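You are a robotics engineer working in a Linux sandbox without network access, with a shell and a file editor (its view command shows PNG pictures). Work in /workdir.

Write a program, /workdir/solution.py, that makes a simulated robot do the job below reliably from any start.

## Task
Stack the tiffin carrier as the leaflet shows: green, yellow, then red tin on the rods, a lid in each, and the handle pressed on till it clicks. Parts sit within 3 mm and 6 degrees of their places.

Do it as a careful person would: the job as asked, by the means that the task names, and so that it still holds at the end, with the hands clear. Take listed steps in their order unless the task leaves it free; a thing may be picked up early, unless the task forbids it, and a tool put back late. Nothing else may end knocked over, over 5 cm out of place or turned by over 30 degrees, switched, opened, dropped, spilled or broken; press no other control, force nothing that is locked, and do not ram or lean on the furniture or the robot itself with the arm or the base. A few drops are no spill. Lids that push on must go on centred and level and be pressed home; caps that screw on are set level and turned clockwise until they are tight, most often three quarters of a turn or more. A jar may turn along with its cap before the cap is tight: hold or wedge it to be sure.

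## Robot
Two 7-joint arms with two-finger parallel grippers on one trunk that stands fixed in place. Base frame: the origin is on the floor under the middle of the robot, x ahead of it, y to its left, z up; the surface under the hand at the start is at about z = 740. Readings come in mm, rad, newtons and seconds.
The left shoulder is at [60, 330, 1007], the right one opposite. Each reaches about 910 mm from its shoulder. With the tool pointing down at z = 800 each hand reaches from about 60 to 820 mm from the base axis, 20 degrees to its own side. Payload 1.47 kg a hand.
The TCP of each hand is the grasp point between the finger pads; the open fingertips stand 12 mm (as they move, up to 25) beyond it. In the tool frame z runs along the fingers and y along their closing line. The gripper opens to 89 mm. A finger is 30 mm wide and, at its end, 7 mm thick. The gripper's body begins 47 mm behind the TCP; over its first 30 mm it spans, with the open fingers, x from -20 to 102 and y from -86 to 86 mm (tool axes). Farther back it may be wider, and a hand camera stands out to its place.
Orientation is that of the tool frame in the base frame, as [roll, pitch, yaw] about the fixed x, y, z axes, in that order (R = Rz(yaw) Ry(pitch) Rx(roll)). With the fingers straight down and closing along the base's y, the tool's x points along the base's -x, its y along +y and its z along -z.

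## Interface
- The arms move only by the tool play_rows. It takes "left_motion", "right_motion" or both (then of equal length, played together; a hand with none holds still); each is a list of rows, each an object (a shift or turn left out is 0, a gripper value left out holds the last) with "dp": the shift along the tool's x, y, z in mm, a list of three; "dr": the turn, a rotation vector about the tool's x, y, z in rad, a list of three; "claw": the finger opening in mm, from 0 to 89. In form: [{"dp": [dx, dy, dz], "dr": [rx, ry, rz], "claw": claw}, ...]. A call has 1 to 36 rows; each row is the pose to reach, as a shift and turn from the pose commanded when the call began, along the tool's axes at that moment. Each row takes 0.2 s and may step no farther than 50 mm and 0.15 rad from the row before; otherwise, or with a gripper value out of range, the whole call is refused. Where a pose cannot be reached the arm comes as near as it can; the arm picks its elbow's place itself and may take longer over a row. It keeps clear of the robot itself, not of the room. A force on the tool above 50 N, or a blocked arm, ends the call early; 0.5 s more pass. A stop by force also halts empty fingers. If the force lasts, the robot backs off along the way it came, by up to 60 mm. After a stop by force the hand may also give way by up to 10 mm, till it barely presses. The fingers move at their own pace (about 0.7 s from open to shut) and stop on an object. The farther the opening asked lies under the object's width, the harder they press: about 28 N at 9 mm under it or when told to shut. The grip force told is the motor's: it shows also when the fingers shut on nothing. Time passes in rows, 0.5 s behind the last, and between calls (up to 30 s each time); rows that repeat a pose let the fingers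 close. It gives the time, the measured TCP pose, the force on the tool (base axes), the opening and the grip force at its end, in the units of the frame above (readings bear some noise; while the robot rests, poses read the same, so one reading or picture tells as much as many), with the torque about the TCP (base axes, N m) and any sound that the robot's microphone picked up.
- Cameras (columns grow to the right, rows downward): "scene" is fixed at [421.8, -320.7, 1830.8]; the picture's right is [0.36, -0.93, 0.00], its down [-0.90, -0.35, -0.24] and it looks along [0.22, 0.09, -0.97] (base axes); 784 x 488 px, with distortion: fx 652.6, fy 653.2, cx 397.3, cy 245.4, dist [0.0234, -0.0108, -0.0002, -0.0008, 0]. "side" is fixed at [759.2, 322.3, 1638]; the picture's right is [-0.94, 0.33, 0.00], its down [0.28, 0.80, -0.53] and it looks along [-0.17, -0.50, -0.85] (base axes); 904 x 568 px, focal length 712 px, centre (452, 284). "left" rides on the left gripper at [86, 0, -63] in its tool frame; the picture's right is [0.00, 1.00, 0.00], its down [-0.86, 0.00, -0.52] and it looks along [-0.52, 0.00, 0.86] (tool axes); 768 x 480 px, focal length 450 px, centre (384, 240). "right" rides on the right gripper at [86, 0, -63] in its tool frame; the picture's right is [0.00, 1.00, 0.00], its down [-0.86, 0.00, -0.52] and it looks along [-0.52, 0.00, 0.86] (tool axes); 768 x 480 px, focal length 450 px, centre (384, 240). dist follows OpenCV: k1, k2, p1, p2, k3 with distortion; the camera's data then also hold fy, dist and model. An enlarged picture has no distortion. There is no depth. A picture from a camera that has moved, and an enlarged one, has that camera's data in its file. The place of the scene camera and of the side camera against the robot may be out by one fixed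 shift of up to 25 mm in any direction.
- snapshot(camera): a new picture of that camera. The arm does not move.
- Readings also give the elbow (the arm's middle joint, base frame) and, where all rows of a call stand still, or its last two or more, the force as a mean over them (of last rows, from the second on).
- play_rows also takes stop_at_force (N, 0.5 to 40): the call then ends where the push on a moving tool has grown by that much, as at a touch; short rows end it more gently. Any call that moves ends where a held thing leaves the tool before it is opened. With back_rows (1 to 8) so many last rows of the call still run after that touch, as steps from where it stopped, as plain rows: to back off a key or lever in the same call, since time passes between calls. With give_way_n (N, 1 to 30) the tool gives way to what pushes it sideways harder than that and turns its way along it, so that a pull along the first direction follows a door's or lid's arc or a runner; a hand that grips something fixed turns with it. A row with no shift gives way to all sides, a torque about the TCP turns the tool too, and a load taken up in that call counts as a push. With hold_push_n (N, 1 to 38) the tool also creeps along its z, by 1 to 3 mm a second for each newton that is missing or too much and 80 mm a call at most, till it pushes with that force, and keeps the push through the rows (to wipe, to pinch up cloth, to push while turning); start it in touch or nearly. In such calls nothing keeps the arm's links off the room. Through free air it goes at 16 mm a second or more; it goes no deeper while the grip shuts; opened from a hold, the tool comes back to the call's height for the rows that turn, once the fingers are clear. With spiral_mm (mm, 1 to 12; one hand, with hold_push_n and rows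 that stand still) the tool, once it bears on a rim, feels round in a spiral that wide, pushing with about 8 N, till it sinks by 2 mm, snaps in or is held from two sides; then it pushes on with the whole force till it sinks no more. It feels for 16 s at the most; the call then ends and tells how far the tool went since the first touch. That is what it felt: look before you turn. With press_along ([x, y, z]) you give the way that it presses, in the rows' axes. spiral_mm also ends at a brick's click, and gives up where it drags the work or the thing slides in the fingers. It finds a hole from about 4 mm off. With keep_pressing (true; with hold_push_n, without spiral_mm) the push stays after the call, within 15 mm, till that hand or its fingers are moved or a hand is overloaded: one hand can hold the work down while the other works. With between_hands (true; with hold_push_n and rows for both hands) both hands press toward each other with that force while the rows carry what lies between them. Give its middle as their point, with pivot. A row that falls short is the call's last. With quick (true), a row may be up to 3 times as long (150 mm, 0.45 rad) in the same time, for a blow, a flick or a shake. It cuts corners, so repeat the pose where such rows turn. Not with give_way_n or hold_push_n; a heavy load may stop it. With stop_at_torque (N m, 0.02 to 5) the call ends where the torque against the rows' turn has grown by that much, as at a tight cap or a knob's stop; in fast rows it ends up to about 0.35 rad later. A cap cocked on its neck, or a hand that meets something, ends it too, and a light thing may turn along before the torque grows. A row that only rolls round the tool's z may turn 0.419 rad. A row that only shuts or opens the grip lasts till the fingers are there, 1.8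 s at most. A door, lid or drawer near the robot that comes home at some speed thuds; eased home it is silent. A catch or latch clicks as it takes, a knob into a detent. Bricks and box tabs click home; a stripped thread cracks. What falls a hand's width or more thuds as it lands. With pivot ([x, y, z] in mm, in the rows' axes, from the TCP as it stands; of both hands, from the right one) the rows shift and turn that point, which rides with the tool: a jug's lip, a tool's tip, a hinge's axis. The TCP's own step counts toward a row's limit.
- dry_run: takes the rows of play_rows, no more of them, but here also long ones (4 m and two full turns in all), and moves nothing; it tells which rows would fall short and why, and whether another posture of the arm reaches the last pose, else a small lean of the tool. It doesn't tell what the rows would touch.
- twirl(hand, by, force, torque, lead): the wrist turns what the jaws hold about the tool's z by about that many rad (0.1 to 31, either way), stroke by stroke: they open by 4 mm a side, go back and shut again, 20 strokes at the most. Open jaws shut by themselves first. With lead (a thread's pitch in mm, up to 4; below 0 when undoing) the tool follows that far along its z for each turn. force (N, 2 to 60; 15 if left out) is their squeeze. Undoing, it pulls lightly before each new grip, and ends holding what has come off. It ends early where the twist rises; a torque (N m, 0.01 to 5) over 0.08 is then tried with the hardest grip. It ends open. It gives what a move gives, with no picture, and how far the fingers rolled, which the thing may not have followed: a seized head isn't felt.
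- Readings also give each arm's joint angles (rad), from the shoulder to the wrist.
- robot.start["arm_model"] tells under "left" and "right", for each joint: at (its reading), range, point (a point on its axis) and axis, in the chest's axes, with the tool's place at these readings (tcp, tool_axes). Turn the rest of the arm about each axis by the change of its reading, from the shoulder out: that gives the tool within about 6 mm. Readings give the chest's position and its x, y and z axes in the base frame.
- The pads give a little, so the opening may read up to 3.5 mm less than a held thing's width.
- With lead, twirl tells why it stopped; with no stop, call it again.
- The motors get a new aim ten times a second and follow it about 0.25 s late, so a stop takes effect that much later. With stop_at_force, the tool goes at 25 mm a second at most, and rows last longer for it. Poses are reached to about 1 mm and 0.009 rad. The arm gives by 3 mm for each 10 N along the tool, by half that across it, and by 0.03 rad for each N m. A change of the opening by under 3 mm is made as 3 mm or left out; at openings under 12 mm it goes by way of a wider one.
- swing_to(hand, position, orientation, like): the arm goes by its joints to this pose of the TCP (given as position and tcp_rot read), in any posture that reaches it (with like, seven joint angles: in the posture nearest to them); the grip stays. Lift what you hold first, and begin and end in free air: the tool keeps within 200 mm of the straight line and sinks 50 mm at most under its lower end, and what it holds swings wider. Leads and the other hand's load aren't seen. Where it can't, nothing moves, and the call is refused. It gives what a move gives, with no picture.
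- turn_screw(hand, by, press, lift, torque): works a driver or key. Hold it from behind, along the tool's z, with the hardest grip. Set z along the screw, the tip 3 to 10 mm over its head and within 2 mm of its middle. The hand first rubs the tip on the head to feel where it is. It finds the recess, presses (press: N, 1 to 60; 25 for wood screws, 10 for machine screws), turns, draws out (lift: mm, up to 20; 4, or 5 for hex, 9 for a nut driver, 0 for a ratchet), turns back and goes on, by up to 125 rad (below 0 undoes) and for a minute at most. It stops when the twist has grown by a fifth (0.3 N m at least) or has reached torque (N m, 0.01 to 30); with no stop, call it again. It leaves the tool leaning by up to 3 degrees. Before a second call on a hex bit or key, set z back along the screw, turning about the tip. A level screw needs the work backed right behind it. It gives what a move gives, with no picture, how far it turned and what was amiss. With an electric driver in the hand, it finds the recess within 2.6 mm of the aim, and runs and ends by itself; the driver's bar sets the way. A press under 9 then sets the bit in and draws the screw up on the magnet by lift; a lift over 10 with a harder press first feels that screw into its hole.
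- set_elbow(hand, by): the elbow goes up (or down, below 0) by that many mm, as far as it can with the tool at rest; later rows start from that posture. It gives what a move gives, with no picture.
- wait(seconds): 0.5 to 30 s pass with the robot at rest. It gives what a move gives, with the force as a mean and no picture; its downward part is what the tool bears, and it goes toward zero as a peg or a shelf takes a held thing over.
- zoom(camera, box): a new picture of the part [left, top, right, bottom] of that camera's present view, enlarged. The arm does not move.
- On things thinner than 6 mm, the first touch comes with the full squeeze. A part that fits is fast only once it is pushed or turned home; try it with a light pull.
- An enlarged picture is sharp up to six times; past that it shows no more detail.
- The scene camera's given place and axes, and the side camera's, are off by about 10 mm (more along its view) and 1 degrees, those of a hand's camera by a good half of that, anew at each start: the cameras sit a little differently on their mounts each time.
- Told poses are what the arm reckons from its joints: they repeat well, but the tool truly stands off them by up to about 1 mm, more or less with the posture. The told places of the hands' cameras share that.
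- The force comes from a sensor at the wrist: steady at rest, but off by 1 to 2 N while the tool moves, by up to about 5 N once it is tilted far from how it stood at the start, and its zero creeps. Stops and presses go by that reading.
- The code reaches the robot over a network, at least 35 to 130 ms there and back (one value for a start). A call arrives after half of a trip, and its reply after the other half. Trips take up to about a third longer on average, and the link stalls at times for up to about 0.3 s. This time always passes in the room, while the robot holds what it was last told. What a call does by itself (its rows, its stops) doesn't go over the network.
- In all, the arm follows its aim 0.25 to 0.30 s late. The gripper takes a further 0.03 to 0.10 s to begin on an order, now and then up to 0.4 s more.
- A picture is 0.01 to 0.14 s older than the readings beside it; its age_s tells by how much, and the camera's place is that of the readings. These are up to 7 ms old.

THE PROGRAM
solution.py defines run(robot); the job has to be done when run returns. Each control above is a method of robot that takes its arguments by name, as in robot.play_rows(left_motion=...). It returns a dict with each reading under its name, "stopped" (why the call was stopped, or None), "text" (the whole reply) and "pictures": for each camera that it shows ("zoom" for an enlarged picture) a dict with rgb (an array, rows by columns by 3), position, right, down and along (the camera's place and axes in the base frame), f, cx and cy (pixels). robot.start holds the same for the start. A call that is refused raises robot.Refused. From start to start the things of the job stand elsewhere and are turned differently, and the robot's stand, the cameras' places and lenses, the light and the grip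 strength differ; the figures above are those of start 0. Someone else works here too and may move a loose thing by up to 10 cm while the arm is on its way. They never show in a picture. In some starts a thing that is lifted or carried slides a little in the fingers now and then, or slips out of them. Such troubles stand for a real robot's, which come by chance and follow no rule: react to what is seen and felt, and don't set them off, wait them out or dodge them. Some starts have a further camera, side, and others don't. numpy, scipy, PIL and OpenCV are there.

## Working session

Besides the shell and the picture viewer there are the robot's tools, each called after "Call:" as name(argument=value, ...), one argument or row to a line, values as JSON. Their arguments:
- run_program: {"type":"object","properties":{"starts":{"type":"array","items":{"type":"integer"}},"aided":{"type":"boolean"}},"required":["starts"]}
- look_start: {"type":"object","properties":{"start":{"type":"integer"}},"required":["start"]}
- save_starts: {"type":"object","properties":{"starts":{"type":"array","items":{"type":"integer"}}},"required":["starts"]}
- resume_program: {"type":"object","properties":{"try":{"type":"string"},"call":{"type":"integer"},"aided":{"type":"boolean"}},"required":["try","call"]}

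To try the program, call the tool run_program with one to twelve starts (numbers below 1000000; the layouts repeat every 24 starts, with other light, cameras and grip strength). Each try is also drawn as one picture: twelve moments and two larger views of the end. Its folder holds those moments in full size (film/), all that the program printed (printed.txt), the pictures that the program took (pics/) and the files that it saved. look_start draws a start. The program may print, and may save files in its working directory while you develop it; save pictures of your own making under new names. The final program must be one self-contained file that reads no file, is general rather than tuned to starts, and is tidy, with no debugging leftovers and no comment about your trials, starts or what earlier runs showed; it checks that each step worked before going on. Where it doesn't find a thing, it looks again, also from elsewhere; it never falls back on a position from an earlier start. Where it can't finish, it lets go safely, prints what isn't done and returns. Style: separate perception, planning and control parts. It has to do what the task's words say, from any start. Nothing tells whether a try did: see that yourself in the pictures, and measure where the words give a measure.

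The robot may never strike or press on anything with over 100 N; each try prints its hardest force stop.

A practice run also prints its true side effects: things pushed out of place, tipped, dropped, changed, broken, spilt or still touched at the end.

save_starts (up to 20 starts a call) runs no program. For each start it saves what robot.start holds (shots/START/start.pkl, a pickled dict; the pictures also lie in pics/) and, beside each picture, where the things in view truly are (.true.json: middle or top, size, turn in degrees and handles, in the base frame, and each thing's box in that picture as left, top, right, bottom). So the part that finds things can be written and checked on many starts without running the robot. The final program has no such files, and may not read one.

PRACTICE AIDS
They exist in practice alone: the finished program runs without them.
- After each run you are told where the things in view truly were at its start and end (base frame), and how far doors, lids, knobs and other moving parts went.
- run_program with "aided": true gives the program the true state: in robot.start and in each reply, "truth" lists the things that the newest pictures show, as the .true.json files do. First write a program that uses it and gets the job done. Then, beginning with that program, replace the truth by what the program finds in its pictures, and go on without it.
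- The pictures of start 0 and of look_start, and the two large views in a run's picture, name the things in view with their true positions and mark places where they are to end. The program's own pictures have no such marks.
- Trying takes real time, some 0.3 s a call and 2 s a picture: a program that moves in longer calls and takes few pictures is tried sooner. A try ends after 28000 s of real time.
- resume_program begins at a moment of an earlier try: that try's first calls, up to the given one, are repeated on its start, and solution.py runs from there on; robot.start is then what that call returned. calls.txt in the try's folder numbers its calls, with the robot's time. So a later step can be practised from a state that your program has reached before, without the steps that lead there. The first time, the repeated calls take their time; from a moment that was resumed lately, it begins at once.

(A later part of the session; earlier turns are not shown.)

```bash
cd /workdir; sed -e 's/the force on the tool changed by as much as was asked/TOUCH/' runs/008_start13/printed.txt | head -84 | cut -c1-200
```

```text
l 4.2 [397.3, 252.1, 1031.6] err [-0.6, 0.4, 0.0, -3.0, -0.7, 0.0] F [0.0, 0.1, 0.0] gap 88.9 0.0  
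l 8.5 [380.0, 300.4, 1000.6] err [0.0, 0.4, 0.6, -3.6, 0.0, 0.0] F [0.1, -0.1, 0.0] gap 88.9 0.1  
r 14.4 [438.3, -262.4, 1027.8] err [0.3, -0.2, 0.3, 1.1, 1.4, -4.8] F [0.0, 0.0, 0.0] gap 24.1 0.1  
r 20.2 [462.5, -316.5, 959.1] err [-0.1, -0.2, -0.9, 2.8, 1.0, 3.4] F [0.0, -0.1, 0.2] gap 23.4 0.1  
r 22.3 [463.3, -316.3, 824.9] err [0.7, -0.0, -0.1, 1.7, 0.4, 2.4] F [-0.2, -0.3, 0.2] gap 23.4 0.1  
r 24.6 [466.1, -315.8, 812.9] err [3.2, 0.4, 19.9, 6.1, -11.3, 3.6] F [-1.1, -0.6, 2.1] gap 23.4 0.0 stopped in row 8 (right hand): TOUCH; the commanded pose now lies on the row's line, as far along a
r 25.9 [466.5, -315.8, 812.7] err [0.4, 0.0, -0.2, 0.0, 0.0, 0.0] F [0.4, -0.3, 1.7] gap 0.0 22.1  
r 27.1 [466.1, -316.7, 846.8] err [-0.2, -0.9, -136.2, -0.0, 0.0, -2.0] F [-0.1, -0.3, -0.1] gap 0.0 22.9 stopped in row 3 (right hand): the held thing left the tool; the commanded pose is now the mea
   TRUTH tiffin frame [519.0, -101.0, 827.0] 169.0 0 [740.0, 914.0]
r 31.1 [509.7, -149.3, 983.0] err [0.1, 0.3, 0.0, -0.6, 0.1, 3.0] F [-0.2, -0.4, 0.1] gap 0.0 23.0  
r 32.5 [509.5, -150.0, 941.1] err [-0.1, -0.4, -0.4, -0.6, 0.1, 2.0] F [0.2, -0.2, -0.1] gap 0.0 23.1  
   TRUTH green tin [489.0, -259.0, 764.0] -79.0 0 [740.0, 788.0]
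r 35.6 [509.1, -149.7, 921.1] err [-0.4, 0.0, -0.2, -0.3, -0.0, 2.5] F [0.1, -0.2, 0.1] gap 0.0 22.8  
r 43.6 [509.5, -149.4, 791.6] err [0.1, 0.3, -0.4, 0.2, 1.9, 1.8] F [0.3, -0.3, 0.0] gap 0.0 23.1  
   TRUTH green tin [489.0, -259.0, 764.0] -79.0 0 [740.0, 788.0]
r 44.9 [509.4, -149.4, 791.7] err [0.0, 0.2, -0.2, 0.0, 1.6, 1.4] F [0.4, -0.3, 0.0] gap 19.9 0.1  
r 47.2 [509.4, -150.1, 960.5] err [0.1, -0.5, 0.5, -0.4, -0.6, 0.2] F [0.3, -0.2, 0.1] gap 19.9 0.0  
   TRUTH tiffin frame [519.0, -101.0, 827.0] 169.0 0 [740.0, 914.0]
   TRUTH green tin [489.0, -259.0, 764.0] -79.0 0 [740.0, 788.0]
r 50.1 [689.6, -271.4, 950.0] err [-0.4, -0.4, 0.0, -0.6, 0.0, -3.0] F [0.0, -0.2, -0.1] gap 36.0 0.1  
r 52.4 [690.1, -271.6, 799.7] err [0.2, -0.4, -0.3, -0.6, 0.1, -1.3] F [0.0, -0.1, 0.1] gap 36.0 0.1  
r 55.7 [690.0, -270.6, 768.4] err [0.1, 0.7, 8.4, -1.5, 0.0, -1.0] F [0.4, 0.3, 0.7] gap 36.0 0.3 stopped in row 13 (right hand): TOUCH; the commanded pose now lies on the row's line, as far along as 
r 57.0 [689.9, -271.0, 770.3] err [-0.1, -0.4, -0.1, 1.0, -0.0, 0.0] F [0.4, -0.3, 0.0] gap 36.0 0.1  
r 58.0 [689.8, -271.0, 770.3] err [-0.1, -0.2, -0.0, 0.5, 0.0, 0.0] F [0.4, -0.3, 0.0] gap 17.8 27.9  
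r 60.4 [690.0, -272.0, 950.4] err [0.1, -1.1, 0.4, -0.7, 0.0, -1.0] F [0.1, 0.0, -0.8] gap 17.8 27.2  
   TRUTH tiffin frame [519.0, -101.0, 827.0] 169.0 0 [740.0, 914.0]
r 63.4 [518.6, -100.5, 950.1] err [-0.4, 0.5, 0.1, -4.0, 0.7, -0.6] F [0.3, -0.2, -0.6] gap 17.8 28.0  
r 65.4 [518.7, -101.2, 826.3] err [-0.3, -0.2, -0.7, 0.9, -3.9, 0.4] F [0.1, -0.2, -0.5] gap 17.8 27.4  
r 68.8 [518.8, -101.2, 801.7] err [-0.1, -0.1, -0.1, 1.0, -3.2, 0.1] F [0.3, -0.2, -0.7] gap 17.8 27.7  
r 70.0 [518.8, -101.2, 801.9] err [-0.1, -0.1, 0.2, 0.9, -2.8, 0.1] F [0.2, -0.3, -0.3] gap 27.6 0.1  
r 72.2 [518.9, -101.1, 960.5] err [-0.0, 0.0, 0.5, 0.8, -2.5, 0.0] F [0.2, -0.2, -0.4] gap 27.6 0.0  
   TRUTH tiffin frame [519.0, -101.0, 827.0] 169.0 0 [740.0, 914.0]
   TRUTH tin lid [556.0, 260.0, 748.0] 167.0 0 [740.0, 757.0]
   TRUTH tin lid [520.0, -102.0, 753.0] -67.0 0 [745.0, 762.0]
   TRUTH tin lid [703.0, 81.0, 748.0] -126.0 0 [740.0, 757.0]
r 75.9 [379.5, -400.6, 999.9] err [-0.5, -0.6, -0.1, 3.6, -3.0, 0.0] F [0.0, -0.2, -0.1] gap 27.6 0.0  
elbow [-42.9, -359.0, 1284.9] [0.133, -0.536, -0.291, 2.421, -0.152, 1.241, -0.073] [-0.164 -0.063  0.097  0.003 -0.002  0.002]
l 79.7 [497.2, 128.0, 960.9] err [-0.3, -0.3, 0.9, -0.3, 3.0, 0.3] F [0.4, -0.2, 0.1] gap 24.1 0.2  
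l 81.8 [497.6, 127.5, 825.9] err [0.2, -0.7, 0.9, 0.5, 2.7, 0.6] F [0.1, 0.0, 0.4] gap 24.1 0.0  
l 84.8 [497.6, 127.6, 793.8] err [0.2, -0.3, 0.6, 1.3, 2.6, 0.6] F [0.0, -0.2, 0.1] gap 24.1 0.0  
l 86.0 [497.6, 127.7, 793.8] err [0.1, -0.1, 0.4, 1.5, 2.5, 0.5] F [-0.2, 0.0, 0.2] gap 5.2 26.8  
l 88.5 [497.1, 128.4, 983.2] err [-0.4, 0.6, 0.2, 2.4, 2.6, 0.4] F [-0.2, -0.2, -1.3] gap 5.2 27.0  
   TRUTH tiffin frame [519.0, -101.0, 827.0] 169.0 0 [740.0, 914.0]
l 91.1 [528.4, -52.2, 983.2] err [-0.0, 0.2, 0.2, -0.8, -1.9, 4.0] F [-0.3, -0.3, -1.0] gap 5.2 27.3  
l 92.6 [528.4, -52.2, 942.0] err [-0.0, 0.2, 0.5, 1.2, -2.3, -4.0] F [0.4, -0.2, -0.6] gap 5.2 27.0  
   TRUTH yellow tin [519.0, -101.0, 912.0] -11.0 0 [887.0, 936.0]
l 95.7 [528.2, -52.6, 921.9] err [-0.2, -0.2, 0.3, 1.3, -2.0, -3.6] F [0.0, -0.2, -1.2] gap 5.2 27.2  
l 102.1 [528.2, -52.3, 839.1] err [-0.1, 0.1, 0.1, 1.2, -1.8, -3.2] F [0.2, -0.6, -1.2] gap 5.2 27.1  
   TRUTH yellow tin [519.0, -100.0, 809.0] -11.0 0 [785.0, 834.0]
l 103.4 [528.2, -52.3, 839.3] err [-0.1, 0.1, 0.3, 1.1, -1.6, -2.9] F [0.0, -0.2, 0.1] gap 19.9 0.2  
l 105.5 [528.6, -52.7, 960.5] err [0.3, -0.3, 0.5, -0.9, -1.0, -2.6] F [0.2, -0.5, 0.0] gap 19.9 0.1  
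   TRUTH tiffin frame [519.0, -100.0, 827.0] 169.0 0 [740.0, 914.0]
   TRUTH yellow tin [518.0, -100.0, 786.0] -11.0 0 [762.0, 810.0]
l 109.0 [555.9, 260.4, 949.9] err [-0.1, 0.4, -0.1, -2.9, -1.8, 1.6] F [-0.1, -0.6, -0.1] gap 36.0 0.2  
l 111.0 [555.8, 259.4, 799.6] err [-0.1, -0.7, -0.4, -4.3, -0.6, 1.4] F [0.0, -0.2, 0.0] gap 36.0 0.1  
l 114.4 [556.1, 259.7, 767.6] err [0.2, -0.2, 7.8, -1.5, -0.8, 1.3] F [-0.3, -0.1, 0.6] gap 36.0 0.0 stopped in row 13 (left hand): TOUCH; the commanded pose now lies on the row's line, as far along a
l 115.7 [556.3, 259.8, 769.9] err [0.2, 0.1, 0.3, -0.5, -0.9, 0.0] F [0.0, -0.1, 0.3] gap 36.0 0.1  
l 117.0 [556.3, 259.7, 769.8] err [0.1, -0.1, 0.0, -2.0, 0.6, -0.0] F [0.0, -0.4, 0.2] gap 17.8 27.7  
l 119.5 [556.2, 259.4, 950.3] err [-0.0, -0.3, 0.3, 0.4, -0.6, 0.0] F [0.3, -0.3, -0.6] gap 17.8 27.7  
   TRUTH tiffin frame [519.0, -100.0, 827.0] 169.0 0 [740.0, 914.0]
l 123.3 [518.5, -99.9, 948.9] err [-0.5, 0.1, -1.1, 4.5, 2.7, 3.6] F [0.0, 0.1, -0.3] gap 17.8 28.7  
l 125.0 [518.8, -100.2, 876.1] err [-0.2, -0.2, 0.1, 3.8, 2.0, 3.6] F [-0.2, -0.1, -0.5] gap 17.8 27.6  
l 128.4 [518.4, -100.2, 850.0] err [-0.6, -0.2, -1.0, 4.2, 2.5, 3.4] F [-0.1, -0.1, -0.4] gap 17.8 28.0  
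l 129.6 [518.4, -100.3, 850.3] err [-0.5, -0.2, -0.4, 2.7, 1.3, 3.4] F [-0.1, 0.0, 0.1] gap 27.6 0.1  
l 131.4 [518.4, -100.3, 959.8] err [-0.4, -0.2, -0.2, 3.1, 1.9, 1.2] F [0.2, -0.4, -0.1] gap 27.6 0.0  
   TRUTH tiffin frame [519.0, -100.0, 827.0] 169.0 0 [740.0, 914.0]
   TRUTH tin lid [519.0, -101.0, 803.0] 153.0 0 [795.0, 812.0]
   TRUTH tin lid [519.0, -102.0, 753.0] -68.0 0 [745.0, 762.0]
   TRUTH tin lid [703.0, 81.0, 748.0] -126.0 0 [740.0, 757.0]
l 135.7 [380.3, 300.8, 999.8] err [0.3, 0.8, -0.2, -3.6, 2.0, 2.0] F [0.3, -0.4, 0.1] gap 27.6 0.1  
elbow [-44.0, 309.2, 1285.1] [-0.115, -0.538, 0.171, 2.435, 0.096, 1.243, 0.002] [ 0.26   0.41  -0.163 -0.003  0.002  0.   ]
r 140.2 [737.3, -382.8, 960.9] err [0.4, 0.7, 0.9, -0.5, -5.0, 0.5] F [0.2, -0.4, 0.0] gap 23.4 0.0  
r 142.2 [737.9, -382.3, 825.8] err [0.9, 1.0, 0.8, 2.0, -2.2, 0.9] F [-0.3, -0.1, -0.1] gap 23.4 0.1  
r 145.2 [737.7, -382.7, 793.3] err [0.5, 0.3, 0.1, 1.9, -1.6, 0.3] F [0.1, 0.0, 0.3] gap 23.4 0.2  
r 146.5 [737.8, -382.7, 793.6] err [0.5, 0.3, 0.4, 1.6, -3.3, 0.1] F [-0.1, 0.1, 0.3] gap 5.2 26.6  
r 148.9 [736.8, -383.2, 983.6] err [-0.6, -0.3, 0.6, 3.5, -0.9, -2.0] F [0.2, -0.3, -1.0] gap 5.2 26.8  
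   TRUTH tiffin frame [519.0, -100.0, 827.0] 169.0 0 [740.0, 914.0]
r 152.9 [527.8, -50.9, 984.1] err [-0.6, 0.5, 1.1, -1.6, 0.3, -0.0] F [0.3, -0.2, -1.1] gap 5.2 26.9  
r 154.4 [528.6, -50.9, 942.3] err [0.2, 0.5, 0.8, -1.6, 0.3, 2.0] F [0.1, -0.2, -1.2] gap 5.2 26.7  
   TRUTH red tin [520.0, -100.0, 912.0] -10.0 0 [888.0, 937.0]
r 157.4 [528.5, -51.6, 922.3] err [0.0, -0.3, 0.6, -1.7, 0.1, 2.0] F [0.1, -0.4, -1.1] gap 5.2 26.9  
r 160.6 [528.9, -51.2, 886.1] err [0.4, 0.2, 0.1, -1.8, -0.0, 1.8] F [0.3, -0.4, -1.6] gap 5.2 26.6  
   TRUTH red tin [520.0, -100.0, 856.0] -10.0 0 [832.0, 881.0]
r 161.9 [528.9, -51.2, 886.3] err [0.4, 0.2, 0.3, -1.7, -0.0, 1.8] F [0.4, -0.3, -0.4] gap 19.9 0.1  
```

```bash
cd /workdir && ls && ls runs src && cat src/0_head.py src/1_shapes.py
```

```text
__pycache__
an.py
corr0_right.pkl
ctl.py
devlib.py
dims.py
dims2.py
grid.py
mont.py
pics
runs
shots
solution.py
src
start0
topdown.py
truthlib.py
runs:
003_start0
004_start0
005_start0
006_start0
007_start0
008_start13

src:
0_head.py
1_shapes.py
"""Stacks a tiffin carrier: green, yellow and red tin on the rods, a lid in each, the handle on top.

Lengths are in mm and angles in rad. A pose is a 4 x 4 matrix, in the base frame unless its
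name says otherwise. The file has these parts: geometry, shapes, perception, planning, control
and the job, which ties them together.
"""
import itertools
from dataclasses import dataclass, field

import cv2
import numpy as np
from scipy.ndimage import maximum_filter
from scipy.spatial.transform import Rotation

# ================================================================================ geometry

X, Y, Z = np.eye(3)


def turn(vector):
    """The rotation matrix of a rotation vector."""
    return cv2.Rodrigues(np.asarray(vector, float))[0]


def turn_vector(matrix):
    return Rotation.from_matrix(matrix[:3, :3]).as_rotvec()


def make_pose(position=(0, 0, 0), rotation=np.eye(3)):
    pose = np.eye(4)
    pose[:3, :3], pose[:3, 3] = rotation, position
    return pose


def inverse(pose):
    return make_pose(-pose[:3, :3].T @ pose[:3, 3], pose[:3, :3].T)


def apply(pose, points):
    return np.asarray(points, float) @ pose[:3, :3].T + pose[:3, 3]


def shifted(pose, shift):
    return make_pose(pose[:3, 3] + shift, pose[:3, :3])


def nudged(pose, step):
    """The pose after a shift (step[:3]) and a turn about its own origin (step[3:])."""
    return make_pose(pose[:3, 3] + step[:3], turn(step[3:]) @ pose[:3, :3])


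def difference(pose, other):
    """The step that nudges other into pose."""
    return np.r_[pose[:3, 3] - other[:3, 3], turn_vector(pose[:3, :3] @ other[:3, :3].T)]


def length(vector):
    return np.linalg.norm(vector, axis=-1)


def unit(vector):
    return vector / np.maximum(length(vector), 1e-9)[..., None]


def wrap(angle, period=2 * np.pi):
    return (angle + period / 2) % period - period / 2


def bearing(vector):
    return np.arctan2(vector[1], vector[0])


def heading(angle):
    return np.array([np.cos(angle), np.sin(angle), 0.0])


# ================================================================================== shapes


class Tube:
    """A cylinder from start to end, hollow where it has a bore."""

    def __init__(self, start, end, radius, bore=0.0):
        self.start, self.end = np.array(start, float), np.array(end, float)
        self.radius, self.bore = radius, bore
        self.axis, self.height = unit(self.end - self.start), length(self.end - self.start)

    def hides(self, points, rays):
        """Which of the rays that leave the points run through this solid."""
        skin = 0.2
        along, speed = (points - self.start) @ self.axis, rays @ self.axis + 1e-9
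        ends = np.array([skin - along, self.height - skin - along]) / speed
        offset = points - self.start - along[:, None] * self.axis
        drift = rays - speed[:, None] * self.axis
        square = (drift * drift).sum(1) + 1e-12
        middle = -(offset * drift).sum(1) / square
        miss = (offset * offset).sum(1) - middle ** 2 * square

        def inside(radius):
            half = np.sqrt(np.maximum(radius ** 2 - miss, 0) / square)
            enter = np.maximum(np.maximum(ends.min(0), middle - half), 0)
            return np.maximum(np.minimum(ends.max(0), middle + half) - enter, 0)

        return inside(self.radius - skin) - (inside(self.bore + skin) if self.bore else 0) > 0.01

    def distance(self, points):
        """How far the points are from this solid."""
        along = (points - self.start) @ self.axis
        out = length(points - self.start - along[:, None] * self.axis)
        return np.hypot(np.maximum(np.maximum(out - self.radius, self.bore - out), 0),
                        np.maximum(np.maximum(-along, along - self.height), 0))

    def outline(self, eye, weight, count):
        """The two straight edges that an eye sees along the sides."""
        side = eye - self.start - ((eye - self.start) @ self.axis) * self.axis
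        cosine = min(self.radius / max(length(side), 1e-6), 1.0)
        toward, across = unit(side) * cosine, np.cross(self.axis, unit(side)) * np.sqrt(1 - cosine ** 2)
        offsets = self.radius * np.array([toward + across, toward - across])
        return np.vstack([line(self.start + off, self.end + off, weight, count) for off in offsets])


class Block:
    """A box between two opposite corners."""

    def __init__(self, corner, opposite):
        self.low, self.high = np.minimum(corner, opposite), np.maximum(corner, opposite)

    def hides(self, points, rays):
        skin = 0.2
        planes = np.array([self.low + skin - points, self.high - skin - points]) / (rays + 1e-9)
        return planes.max(0).min(1) > np.maximum(planes.min(0).max(1), 0)

    def distance(self, points):
        return length(np.maximum(np.maximum(self.low - points, points - self.high), 0))


def line(start, end, weight, count):
    """Edge samples of a straight edge: rows of point, direction and weight."""
    start, end = np.array(start, float), np.array(end, float)
    points = start + (end - start) * ((np.arange(count) + 0.5) / count)[:, None]
    return np.c_[points, np.tile(unit(end - start), (count, 1)), np.full(count, weight)]


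def ring(centre, radius, weight, count, plane=(X, Y)):
    """Edge samples of a circle."""
    angles = ((np.arange(count) + 0.5) * 2 * np.pi / count)[:, None]
    out = np.cos(angles) * plane[0] + np.sin(angles) * plane[1]
    forward = np.cos(angles) * plane[1] - np.sin(angles) * plane[0]
    return np.c_[np.array(centre) + radius * out, forward, np.full(count, weight)]


class Shape:
    """A thing in its own frame: solids, sharp edges, and tubes whose outline shows."""

    def __init__(self, solids, edges, outlines=()):
        self.solids, self.edges, self.outlines = solids, np.vstack(edges), outlines

    def hides(self, points, eye):
        rays = unit(eye - points)
        return np.any([solid.hides(points, rays) for solid in self.solids], axis=0)

    def edges_seen_from(self, eye):
        edges = np.vstack([self.edges] + [tube.outline(eye, *how) for tube, *how in self.outlines])
        return edges[~self.hides(edges[:, :3], eye)]

    def distance(self, points):
        return min(solid.distance(points).min() for solid in self.solids)
```

```bash
cd /workdir && cat ctl.py && cat solution.py && cat truthlib.py && cat mont.py
```

```text
exec(open('/workdir/src/0_head.py').read())
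import pickle
DOWN = np.diag([1.0, -1.0, -1.0])
SH={'left':np.array([60,330,1007.]),'right':np.array([60,-330,1007.])}
def tool_pose(position, yaw, lean=(0.0, 0.0)):
    return make_pose(position, turn(Z * yaw) @ DOWN @ turn([*lean, 0.0]))
def yaw_and_lean(pose):
    axis = np.cross(-Z, pose[:3, 2])
    lean = unit(axis) * np.arctan2(length(axis), -pose[2, 2])
    upright = turn(-lean) @ pose[:3, :3]
    return bearing(upright[:, 0]), (upright.T @ lean)[:2]
class Hand:
    def __init__(s,robot,name,sh):
        s.r=robot; s.n=name; s.sh=sh; s.reset()
    def reset(s):
        s.aim=s.pose; s.doubt=np.diag([.5**2]*3+[.003**2]*3)
    def get(s,k): return s.sh['last'][s.n+'_'+k]
    @property
    def pose(s): return make_pose(s.get('position'),Rotation.from_euler('xyz',s.get('tcp_rot')).as_matrix())
    def az(s,p): return bearing(p[:3,3]-SH[s.n])
    def play(s,poses,gap=None,**k):
        rel=[inverse(s.aim)@p for p in poses]
        rows=[dict(dp=r[:3,3].tolist(),dr=turn_vector(r).tolist()) for r in rel]
        if gap is not None: rows[0]['claw']=gap
        r=s.r.play_rows(**{s.n+'_motion':rows},**k); s.sh['last']=r
        extra=[l[:150] for l in r['text'].split('\n') if not l.startswith(('left_','right_','chest','clock')) and 'joints allow' not in l]
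        err=difference(s.pose,poses[-1])
        if r['stopped'] or length(err[:3])>3 or 'hold_push_n' in k: s.reset()
        else:
            F=np.eye(6); F[:3,3:]=np.cross(np.eye(3),poses[-1][:3,3]-s.aim[:3,3]).T
            N=np.diag([.5**2]*3+[.003**2]*3); P=F@s.doubt@F.T+N*.01; K=P@np.linalg.inv(P+N)
            s.aim=nudged(poses[-1],K@err); s.doubt=P-K@P
        print(s.n[0],r['clock'],s.get('position'),'err',np.round(err*[1,1,1,1e3,1e3,1e3],1).tolist(),'F',s.get('ft_force'),'gap',s.get('finger_gap'),s.get('grip_force'),r['stopped'] or '',[e for e in extra if 'stopped in' not in e] or '')
        return r
    def move(s,goal,speed=150,rate=.45,gap=None,**k):
        y0,l0=yaw_and_lean(s.aim); y1,l1=yaw_and_lean(goal)
        ref=s.az(s.aim)+s.get('joint angles')[6]*(1 if s.n=='left' else -1)
        a=np.r_[s.aim[:3,3],ref+wrap(y0-ref),l0]; b=np.r_[goal[:3,3],s.az(goal)+wrap(y1-s.az(goal)),l1]
        n=int(max(length(b[:3]-a[:3])/speed,(abs(b[3]-a[3])+length(b[4:]-a[4:]))/rate)/.2)+3
        m=n//37+1
        for j in range(m):
            u=np.linspace(0,1,n//m+1)[1:]; u=(j+u*u*(3-2*u))/m
            r=s.play([tool_pose(w[:3],w[3],w[4:]) for w in a+(b-a)*u[:,None]],gap,**k)
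            if r['stopped']: break
        return r
    def feel(s,d,force,step=3,**k):
        n=min(36,int(length(np.array(d))/step)+1)
        return s.play([shifted(s.aim,np.array(d)*i/n) for i in range(1,n+1)],stop_at_force=force,**k)
    def shift(s,d,**k): return s.move(shifted(s.aim,d),**k)
    def to_z(s,z,**k): return s.shift([0,0,z-s.aim[2,3]],**k)
    def grip(s,g): return s.play([s.aim],g)
    def elbow(s):
        r=s.r.set_elbow(hand=s.n,by=200); s.sh['last']=r; print('elbow',s.get('elbow'),s.get('joint angles'),difference(s.pose,s.aim).round(3))
    def snap(s,tag,cam=None):
        q=s.r.snapshot(camera=cam or s.n)
        pickle.dump(dict(pic=q['pictures'][cam or s.n],read={k:v for k,v in s.sh['last'].items() if k!='pictures'},truth=q.get('truth'),cam=cam or s.n),open(tag+'.pkl','wb'))
        return q
    def truth(s,*names):
        T=s.r.snapshot(camera='side')['truth']
        for t in T:
            if t['name'] in names: print('   TRUTH',t['name'],t['centre'],t['yaw'],t['tilt'],t['foot_top_z'])
        return {t['name']:t for t in T}
def hands(robot):
    sh={'last':robot.start}
    return Hand(robot,'left',sh),Hand(robot,'right',sh)
d=np.radians
import sys; sys.path.insert(0,'/workdir')
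from ctl import *
F=np.array([519,-101,0.]); FY=d(169-180)
def refresh(A):
    global FY
    t=A.truth('tiffin frame')['tiffin frame']; F[:2]=t['centre'][:2]; FY=wrap(d(t['yaw']),np.pi)
def tin(A,c,yaw,side,base,tag):
    p=np.array([*c,0])+49.5*heading(yaw+side*np.pi/2)
    A.move(tool_pose(p+[0,0,960],yaw),gap=24); A.to_z(825); A.snap(tag+'_pre')
    A.feel([0,0,-32],8); A.grip(0)
    A.to_z(983); refresh(A)
    q=F+49.5*heading(FY+side*np.pi/2)
    A.move(tool_pose(q+[0,0,983],FY)); A.move(tool_pose(q+[0,0,914+4+23.5],FY)); A.snap(tag+'_hover'); A.truth(tag+' tin')
    A.feel([0,0,-20],5,2); A.snap(tag+'_on')
    A.feel([0,0,base+53-6-A.aim[2,3]],5); A.snap(tag+'_down'); A.truth(tag+' tin')
    A.grip(20); A.to_z(960); A.snap(tag+'_after'); A.truth(tag+' tin','tiffin frame')
def lid(A,c,yaw,dy,rim,tag):
    p=np.array([*c,0])
    A.move(tool_pose(p+[0,0,950],yaw),gap=36); A.to_z(800); A.snap(tag+'_pre')
    A.feel([0,0,-40],4); A.shift([0,0,2]); A.grip(0); A.snap(tag+'_grip')
    A.to_z(950); refresh(A); A.move(tool_pose(F+[0,0,950],FY+dy)); A.move(tool_pose(F+[0,0,rim+5+29],FY+dy)); A.snap(tag+'_hover')
    A.feel([0,0,-25],5,2); A.snap(tag+'_down')
    A.grip(28); A.to_z(960); A.snap(tag+'_after'); A.truth('tin lid','tiffin frame')
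def run(robot):
    L,R=hands(robot)
    L.move(tool_pose([380,300,1000],0))
    tin(R,(511,-306),d(-78),-1,745,'green')
    lid(R,(690,-271),d(0),d(30),793,'lid1')
    R.move(tool_pose([380,-400,1000],0)); R.elbow()
    tin(L,(512,81),d(17),1,792,'yellow')
    lid(L,(556,260),d(-30),-d(30),842,'lid2')
    L.move(tool_pose([380,300,1000],0)); L.elbow()
    tin(R,(736,-433),d(-1),1,839,'red')
    R.move(tool_pose([380,-400,1000],0)); R.elbow()
    lid(L,(703,81),d(-30),-d(30),891,'lid3')
    L.move(tool_pose([380,300,1000],0)); L.elbow()
import json,glob,pickle,numpy as np
def truth(i):
    out=[]
    for f in sorted(glob.glob(f'/workdir/shots/{i}/pics/*.true.json')):
        for t in json.load(open(f))['things']:
            if not any(o['name']==t['name'] and np.allclose(o.get('centre',0),t.get('centre',0),atol=2) for o in out): out.append(t)
    return sorted(out,key=lambda t:t['name'])
def start(i): return pickle.load(open(f'/workdir/shots/{i}/start.pkl','rb'))
import sys,cv2,numpy as np
def mont(files,out,cols=2,w=784,h=490):
    ims=[]
    for f in files:
        im=cv2.imread(f) if isinstance(f,str) else f
        im=cv2.resize(im,(w,h),interpolation=cv2.INTER_AREA)
        if isinstance(f,str): cv2.putText(im,f.split('/')[-1][:-4],(5,18),0,0.6,(0,255,255),2)
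        ims.append(im)
    while len(ims)%cols: ims.append(np.zeros_like(ims[0]))
    cv2.imwrite(out,np.vstack([np.hstack(ims[i:i+cols]) for i in range(0,len(ims),cols)]))
if __name__=='__main__':
    cols=int(sys.argv[1]); w=int(sys.argv[2])
    mont(sys.argv[3:],'/workdir/pics/m.png',cols,w,int(w*0.625))
```

```bash
cd /workdir && cat dims.py && cat dims2.py
```

```text
import pickle,glob,sys
exec(open('/workdir/src/0_head.py').read()); exec(open('/workdir/src/1_shapes.py').read().split('def tin_shape')[0])
np.set_printoptions(precision=3,suppress=True,linewidth=200)
class View:
    def __init__(s,p):
        s.rgb=p['rgb']; s.f=p['f']; s.c=np.array([p['cx'],p['cy']])-0.5
        s.told=make_pose(p['position'],Rotation.from_matrix(np.array([p['right'],p['down'],p['along']]).T).as_matrix())
        im=s.rgb.astype(np.float32); im*=120/np.median(im)
        r,g,b=cv2.split(im)
        ch=cv2.merge([cv2.GaussianBlur(.3*r+.59*g+.11*b,(0,0),.7),cv2.GaussianBlur(1.2*(r-g),(0,0),1.0),cv2.GaussianBlur(1.0*((r+g)/2-b),(0,0),1.0)])
        s.gx=cv2.Scharr(ch,-1,1,0,scale=1/32); s.gy=cv2.Scharr(ch,-1,0,1,scale=1/32)
    def proj(s,cam,P,df=0):
        c=apply(inverse(cam),P); return c[:,:2]/c[:,2:]*(s.f+df)+s.c
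    def match(s,uv,n,sig):
        st=np.arange(-int(2.5*sig+2)*2,int(2.5*sig+2)*2+1)*.5
        m=(uv[:,None]+st[None,:,None]*n[:,None]).astype(np.float32)
        gx=cv2.remap(s.gx,m,None,cv2.INTER_CUBIC); gy=cv2.remap(s.gy,m,None,cv2.INTER_CUBIC)
        a=length(gx*n[:,None,:1]+gy*n[:,None,1:]); b=length(gx*n[:,None,1:]-gy*n[:,None,:1])
        l,c,r=a[:,:-2],a[:,1:-1],a[:,2:]
        pk=(c>l)&(c>=r)&(c>1.5*b[:,1:-1])
        d=st[1:-1]+.5*np.where(pk,.5*(l-r)/np.minimum(l-2*c+r,-1e-6),0)
        w=pk*c**2/(c**2+4**2)*np.exp(-.5*(d/sig)**2)
        W=w.sum(1); return (w*d).sum(1)/(W+1e-9), W/(W+.3)
def tin(d):
    w=Tube([0,0,0],[0,0,48],d['ro'],d['ri']); S=[w,Tube([0,0,0],[0,0,2],d['ro'])]
    E=[ring([0,0,48],d['ro'],1,90),ring([0,0,48],d['ri'],1,90),ring([0,0,d['zb']],d['ro'],.3,60),ring([0,0,d['zf']],d['ri'],.3,60)]
    for s in (-1,1):
        x=s*d['ex']; S.append(Tube([x,0,d['ez0']],[x,0,d['ez']],d['er'],d['eh']))
        E+=[ring([x,0,d['ez']],d['er'],1,24),ring([x,0,d['ez']],d['eh'],1,16),ring([x,0,d['ez0']],d['er'],.3,24)]
    return Shape(S,E,[(w,.3,10)])
def lid(d):
    k=Tube([0,0,d['zf']],[0,0,d['kz']],d['kr']); 
    S=[k,Tube([0,0,d['zl']],[0,0,17],d['ro'],d['ri']),Tube([0,0,0],[0,0,16],d['rp'],d['ri']),Tube([0,0,0],[0,0,d['zf']],d['rp'])]
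    E=[ring([0,0,17],d['ro'],1,90),ring([0,0,17],d['ri'],1,90),ring([0,0,d['zl']],d['ro'],.3,60),ring([0,0,0],d['rp'],.3,60),ring([0,0,d['zf']],d['kr'],1,24),ring([0,0,d['kz']],d['kr'],1,24)]
    return Shape(S,E,[(k,1,6)])
def frame(d):
    S=[Tube([0,0,0],[0,0,d['h']],d['r']),Block([-d['tx'],-d['ty'],0],[d['tx'],d['ty'],d['h']])]
    E=[ring([0,0,d['h']],d['r'],1,90),ring([0,0,0],d['r'],.3,90)]; O=[]
    for s in (-1,1):
        x=s*d['x']; t=Tube([x,0,d['h']],[x,0,d['zc']],d['rr']); S.append(t); O.append((t,.5,30))
        E+=[ring([x,0,d['zc']],d['rr'],1,12),line([s*d['tx'],-d['ty'],d['h']],[s*d['tx'],d['ty'],d['h']],1,6)]+[line([s*57,y,d['h']],[s*d['tx'],y,d['h']],1,5) for y in (-d['ty'],d['ty'])]
    return Shape(S,E,O)
def handle(d):
    g=Tube([-d['gl'],0,d['gz']],[d['gl'],0,d['gz']],d['gr']); S=[g,Block([-d['bl'],-d['bw'],0],[d['bl'],d['bw'],d['bt']])]
    O=[(g,1,16)]; E=[]
    for s in (-1,1):
        x=s*d['x']; b=Tube([x,0,0],[x,0,d['bh']],d['br'],d['hr']); p=Tube([s*d['px'],0,d['bt']],[s*d['px'],0,28],d['pr']); S+=[b,p]; O+=[(b,1,5),(p,1,8)]
        E+=[ring([s*d['gl'],0,d['gz']],d['gr'],1,14,(Y,Z)),ring([x,0,0],d['br'],1,20),ring([x,0,d['bh']],d['br'],1,20),ring([x,0,d['bh']],d['hr'],1,12),ring([x,0,0],d['cs'],1,12)]
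        E+=[line([-d['bl'],s*d['bw'],z],[d['bl'],s*d['bw'],z],1,20) for z in (0,d['bt'])]+[line([s*d['bl'],y,0],[s*d['bl'],y,d['bt']],1,2) for y in (-d['bw'],d['bw'])]
    return Shape(S,E,O)
B=dict(tin=tin,lid=lid,frame=frame,handle=handle)
D=dict(tin=dict(ro=52,ri=50,zb=0,zf=3,ex=63.5,ez=42,ez0=34,er=9,eh=4),lid=dict(ro=52,ri=46,zl=15,rp=48.5,zf=2,kz=15,kr=8.5),
 frame=dict(h=4,r=56,tx=72,ty=11,x=63.5,zc=171,rr=3),handle=dict(gl=30,gz=40,gr=8,bl=56,bw=12,bt=4,x=63.5,bh=12,br=9,hr=3.3,px=42,pr=2.8,cs=6))
def alledges(sh,eye): return np.vstack([sh.edges]+[t.outline(eye,*h) for t,*h in sh.outlines])
def P(x,y,yaw,z=740,roll=0): return make_pose([x,y,z],turn(Z*np.radians(yaw))@turn(X*np.radians(roll)))
if __name__=='__main__':
    H=P(739,-223,-169,750,96)@make_pose([0,0,-24])
    objs=[['tin',P(442,-379,65)],['lid',P(701,-405,0)],['frame',P(567,-147,6)],['handle',H],['tin',P(529,29,85)],['lid',P(747,-100,0)]]
    V={f.split('/')[-1][:-4]:View(pickle.load(open(f,'rb'))['pic']) for f in sorted(glob.glob('runs/004_start0/*.pkl')) if 'fing' not in f}
    pairs=[(k,0) for k in V if 'tin' in k]+[(k,1) for k in V if 'lid' in k]+[(k,2) for k in V if 'fr' in k]+[(k,3) for k in ('h0','h1','h2','fr0','fr2','fr4')]+[(k,4) for k in ('fr0','fr1')]+[(k,5) for k in ('h0','h1','h2','fr1','fr2','fr3','fr4')]+[('fr2',1)]
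    corr=np.eye(4); df=0
    keys=[(k,n) for k in D for n in D[k]]
    for it,sig in enumerate([10,10,7,7,5,5,3,3,2,2,2,1.5,1.5,1.5,1.2,1.2,1,1,1,1,.8,.8,.8]):
        N=7+6*len(objs)+len(keys)+2*len(pairs); A=np.zeros((N,N)); b=np.zeros(N); res=[]
        if it==0: off=np.zeros((len(pairs),2))
        for pi,(vk,oi) in enumerate(pairs):
            v=V[vk]; kind,pose=objs[oi]; cam=v.told@corr; eye=apply(inverse(pose),cam[:3,3]); sh=B[kind](D[kind])
            e=alledges(sh,eye); vis=~sh.hides(e[:,:3],eye); e=e[vis]
            uv=v.proj(cam,apply(pose,e[:,:3]),df); t=unit(v.proj(cam,apply(pose,e[:,:3]+.1*e[:,3:6]),df)-uv); n=t[:,::-1]*[1,-1]
            d,w=v.match(uv+off[pi],n,sig); w=w*e[:,6]; J=np.zeros((len(e),N)); h=1e-4
            f=lambda u:((u-uv)*n).sum(1)/h
            for j in range(6):
                J[:,j]=f(v.proj(cam@nudged(np.eye(4),np.eye(6)[j]*h),apply(pose,e[:,:3]),df))
                J[:,7+6*oi+j]=f(v.proj(cam,apply(nudged(pose,np.eye(6)[j]*h),e[:,:3]),df))
            if it>12: J[:,6]=f(v.proj(cam,apply(pose,e[:,:3]),df+h))
            if it>8:
                for j,(k,nm) in enumerate(keys):
                    if k==kind: J[:,7+6*len(objs)+j]=f(v.proj(cam,apply(pose,alledges(B[k]({**D[k],nm:D[k][nm]+h}),eye)[vis,:3]),df))
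                J[:,N-2*len(pairs)+2*pi:N-2*len(pairs)+2*pi+2]=n
            A+=J.T@(J*w[:,None]); b+=J.T@(w*d); res.append(w.sum()/e[:,6].sum())
        A+=np.diag(np.r_[[1e-3]*6,.01,([1e-2]*3+[100]*3)*len(objs),[.3]*len(keys),[5]*2*len(pairs)]); b[N-2*len(pairs):]-=5*off.ravel()
        x=np.linalg.solve(A,b); corr=corr@nudged(np.eye(4),x[:6]); df+=x[6]
        for i,o in enumerate(objs): o[1]=nudged(o[1],x[7+6*i:13+6*i])
        for j,(k,nm) in enumerate(keys): D[k][nm]+=x[7+6*len(objs)+j]
        off+=x[N-2*len(pairs):].reshape(-1,2)
    print('corr',corr[:3,3],turn_vector(corr),'df',df)
    for o in objs: print(o[0],o[1][:3,3],np.degrees(Rotation.from_matrix(o[1][:3,:3]).as_euler('xyz')))
    for k in D: print(k,{a:round(float(b),2) for a,b in D[k].items()})
    print(np.round(res,2)); print(off.T)
    ims=[]
    for vk,oi in [('tin4',0),('lid3',1),('fr0',2),('h0',3),('fr2',3),('fr0',4)]:
        v=V[vk]; kind,pose=objs[oi]; cam=v.told@corr; e=B[kind](D[kind]).edges_seen_from(apply(inverse(pose),cam[:3,3])); uv=v.proj(cam,apply(pose,e[:,:3]),df)+off[pairs.index((vk,oi))]
        c=(uv.min(0)+uv.max(0))/2; s=480/np.ptp(uv,axis=0).max(); M=np.array([[s,0,260-s*c[0]],[0,s,260-s*c[1]]])
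        im=cv2.warpAffine((255*(v.rgb[:,:,::-1]/255)**.7).astype(np.uint8),M,(520,520),flags=cv2.INTER_CUBIC)
        for p in uv: cv2.circle(im,tuple(np.round(M@[*p,1]).astype(int)),1,(0,0,255),-1)
        ims.append(im)
    cv2.imwrite('pics/m.png',np.vstack([np.hstack(ims[:3]),np.hstack(ims[3:])]))
    pickle.dump(corr,open('corr0_right.pkl','wb'))
from dims import *
def tin(d):
    w=Tube([0,0,0],[0,0,48],d['rw'],d['ri']); S=[w,Tube([0,0,0],[0,0,2],d['rw'])]
    E=[ring([0,0,48],d['ro'],1,90),ring([0,0,48],d['ri'],1,90),ring([0,0,d['zb']],d['rw'],1,60),ring([0,0,d['zf']],d['ri'],.3,60)]; O=[(w,1,10)]
    for s in (-1,1):
        x=s*d['ex']; S.append(Tube([x,0,d['ez0']],[x,0,d['ez']],d['er'],d['eh']))
        E+=[ring([x,0,d['ez']],d['er'],1,24),ring([x,0,d['ez']],d['eh'],1,16),ring([x,0,d['ez0']],d['er'],1,24)]
    return Shape(S,E,O)
B['tin']=tin
D=dict(tin=dict(ro=52,rw=51.5,ri=49.6,zb=1.5,zf=3,ex=63.5,ez=37,ez0=29,er=9,eh=4),lid=dict(ro=52,ri=46,zl=15.3,rp=48.5,zf=2.5,kz=15,kr=8.8))
for kind,pose0,fix in (('lid',P(669,89,0),'ro'),('tin',P(529,29,85),'ex')):
    V=[View(pickle.load(open(f'runs/005_start0/{kind}{k}.pkl','rb'))['pic']) for k in range(3)]
    poses=[pose0.copy() for v in V]; keys=[k for k in D[kind] if k!=fix]
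    for it,sig in enumerate([25,25,20,15,10,10,7,7,5,5,3,3,2,2,2,1.5,1.5,1.5,1.2,1.2,1,1,1,1]):
        N=18+len(keys); A=np.zeros((N,N)); b=np.zeros(N); res=[]
        for oi,(v,pose) in enumerate(zip(V,poses)):
            cam=v.told; eye=apply(inverse(pose),cam[:3,3]); sh=B[kind](D[kind])
            e=alledges(sh,eye); vis=~sh.hides(e[:,:3],eye); e=e[vis]
            uv=v.proj(cam,apply(pose,e[:,:3])); t=unit(v.proj(cam,apply(pose,e[:,:3]+.1*e[:,3:6]))-uv); n=t[:,::-1]*[1,-1]
            d,w=v.match(uv,n,sig); w=w*e[:,6]; J=np.zeros((len(e),N)); h=1e-4
            f=lambda u:((u-uv)*n).sum(1)/h
            for j in range(6): J[:,6*oi+j]=f(v.proj(cam,apply(nudged(pose,np.eye(6)[j]*h),e[:,:3])))
            if it>11:
                for j,nm in enumerate(keys): J[:,18+j]=f(v.proj(cam,apply(pose,alledges(B[kind]({**D[kind],nm:D[kind][nm]+h}),eye)[vis,:3])))
            A+=J.T@(J*w[:,None]); b+=J.T@(w*d); res.append(w.sum()/e[:,6].sum())
        x=np.linalg.solve(A+np.diag(np.r_[([1e-2]*3+[100 if it>6 else 1e7]*3)*3,[.3]*len(keys)]),b)
        poses=[nudged(p,x[6*i:6*i+6]) for i,p in enumerate(poses)]
        for j,nm in enumerate(keys): D[kind][nm]+=x[18+j]
    print(kind,{a:round(float(b),2) for a,b in D[kind].items()},np.round(res,2))
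    for p in poses: print(p[:3,3],np.degrees(Rotation.from_matrix(p[:3,:3]).as_euler('xyz')))
```

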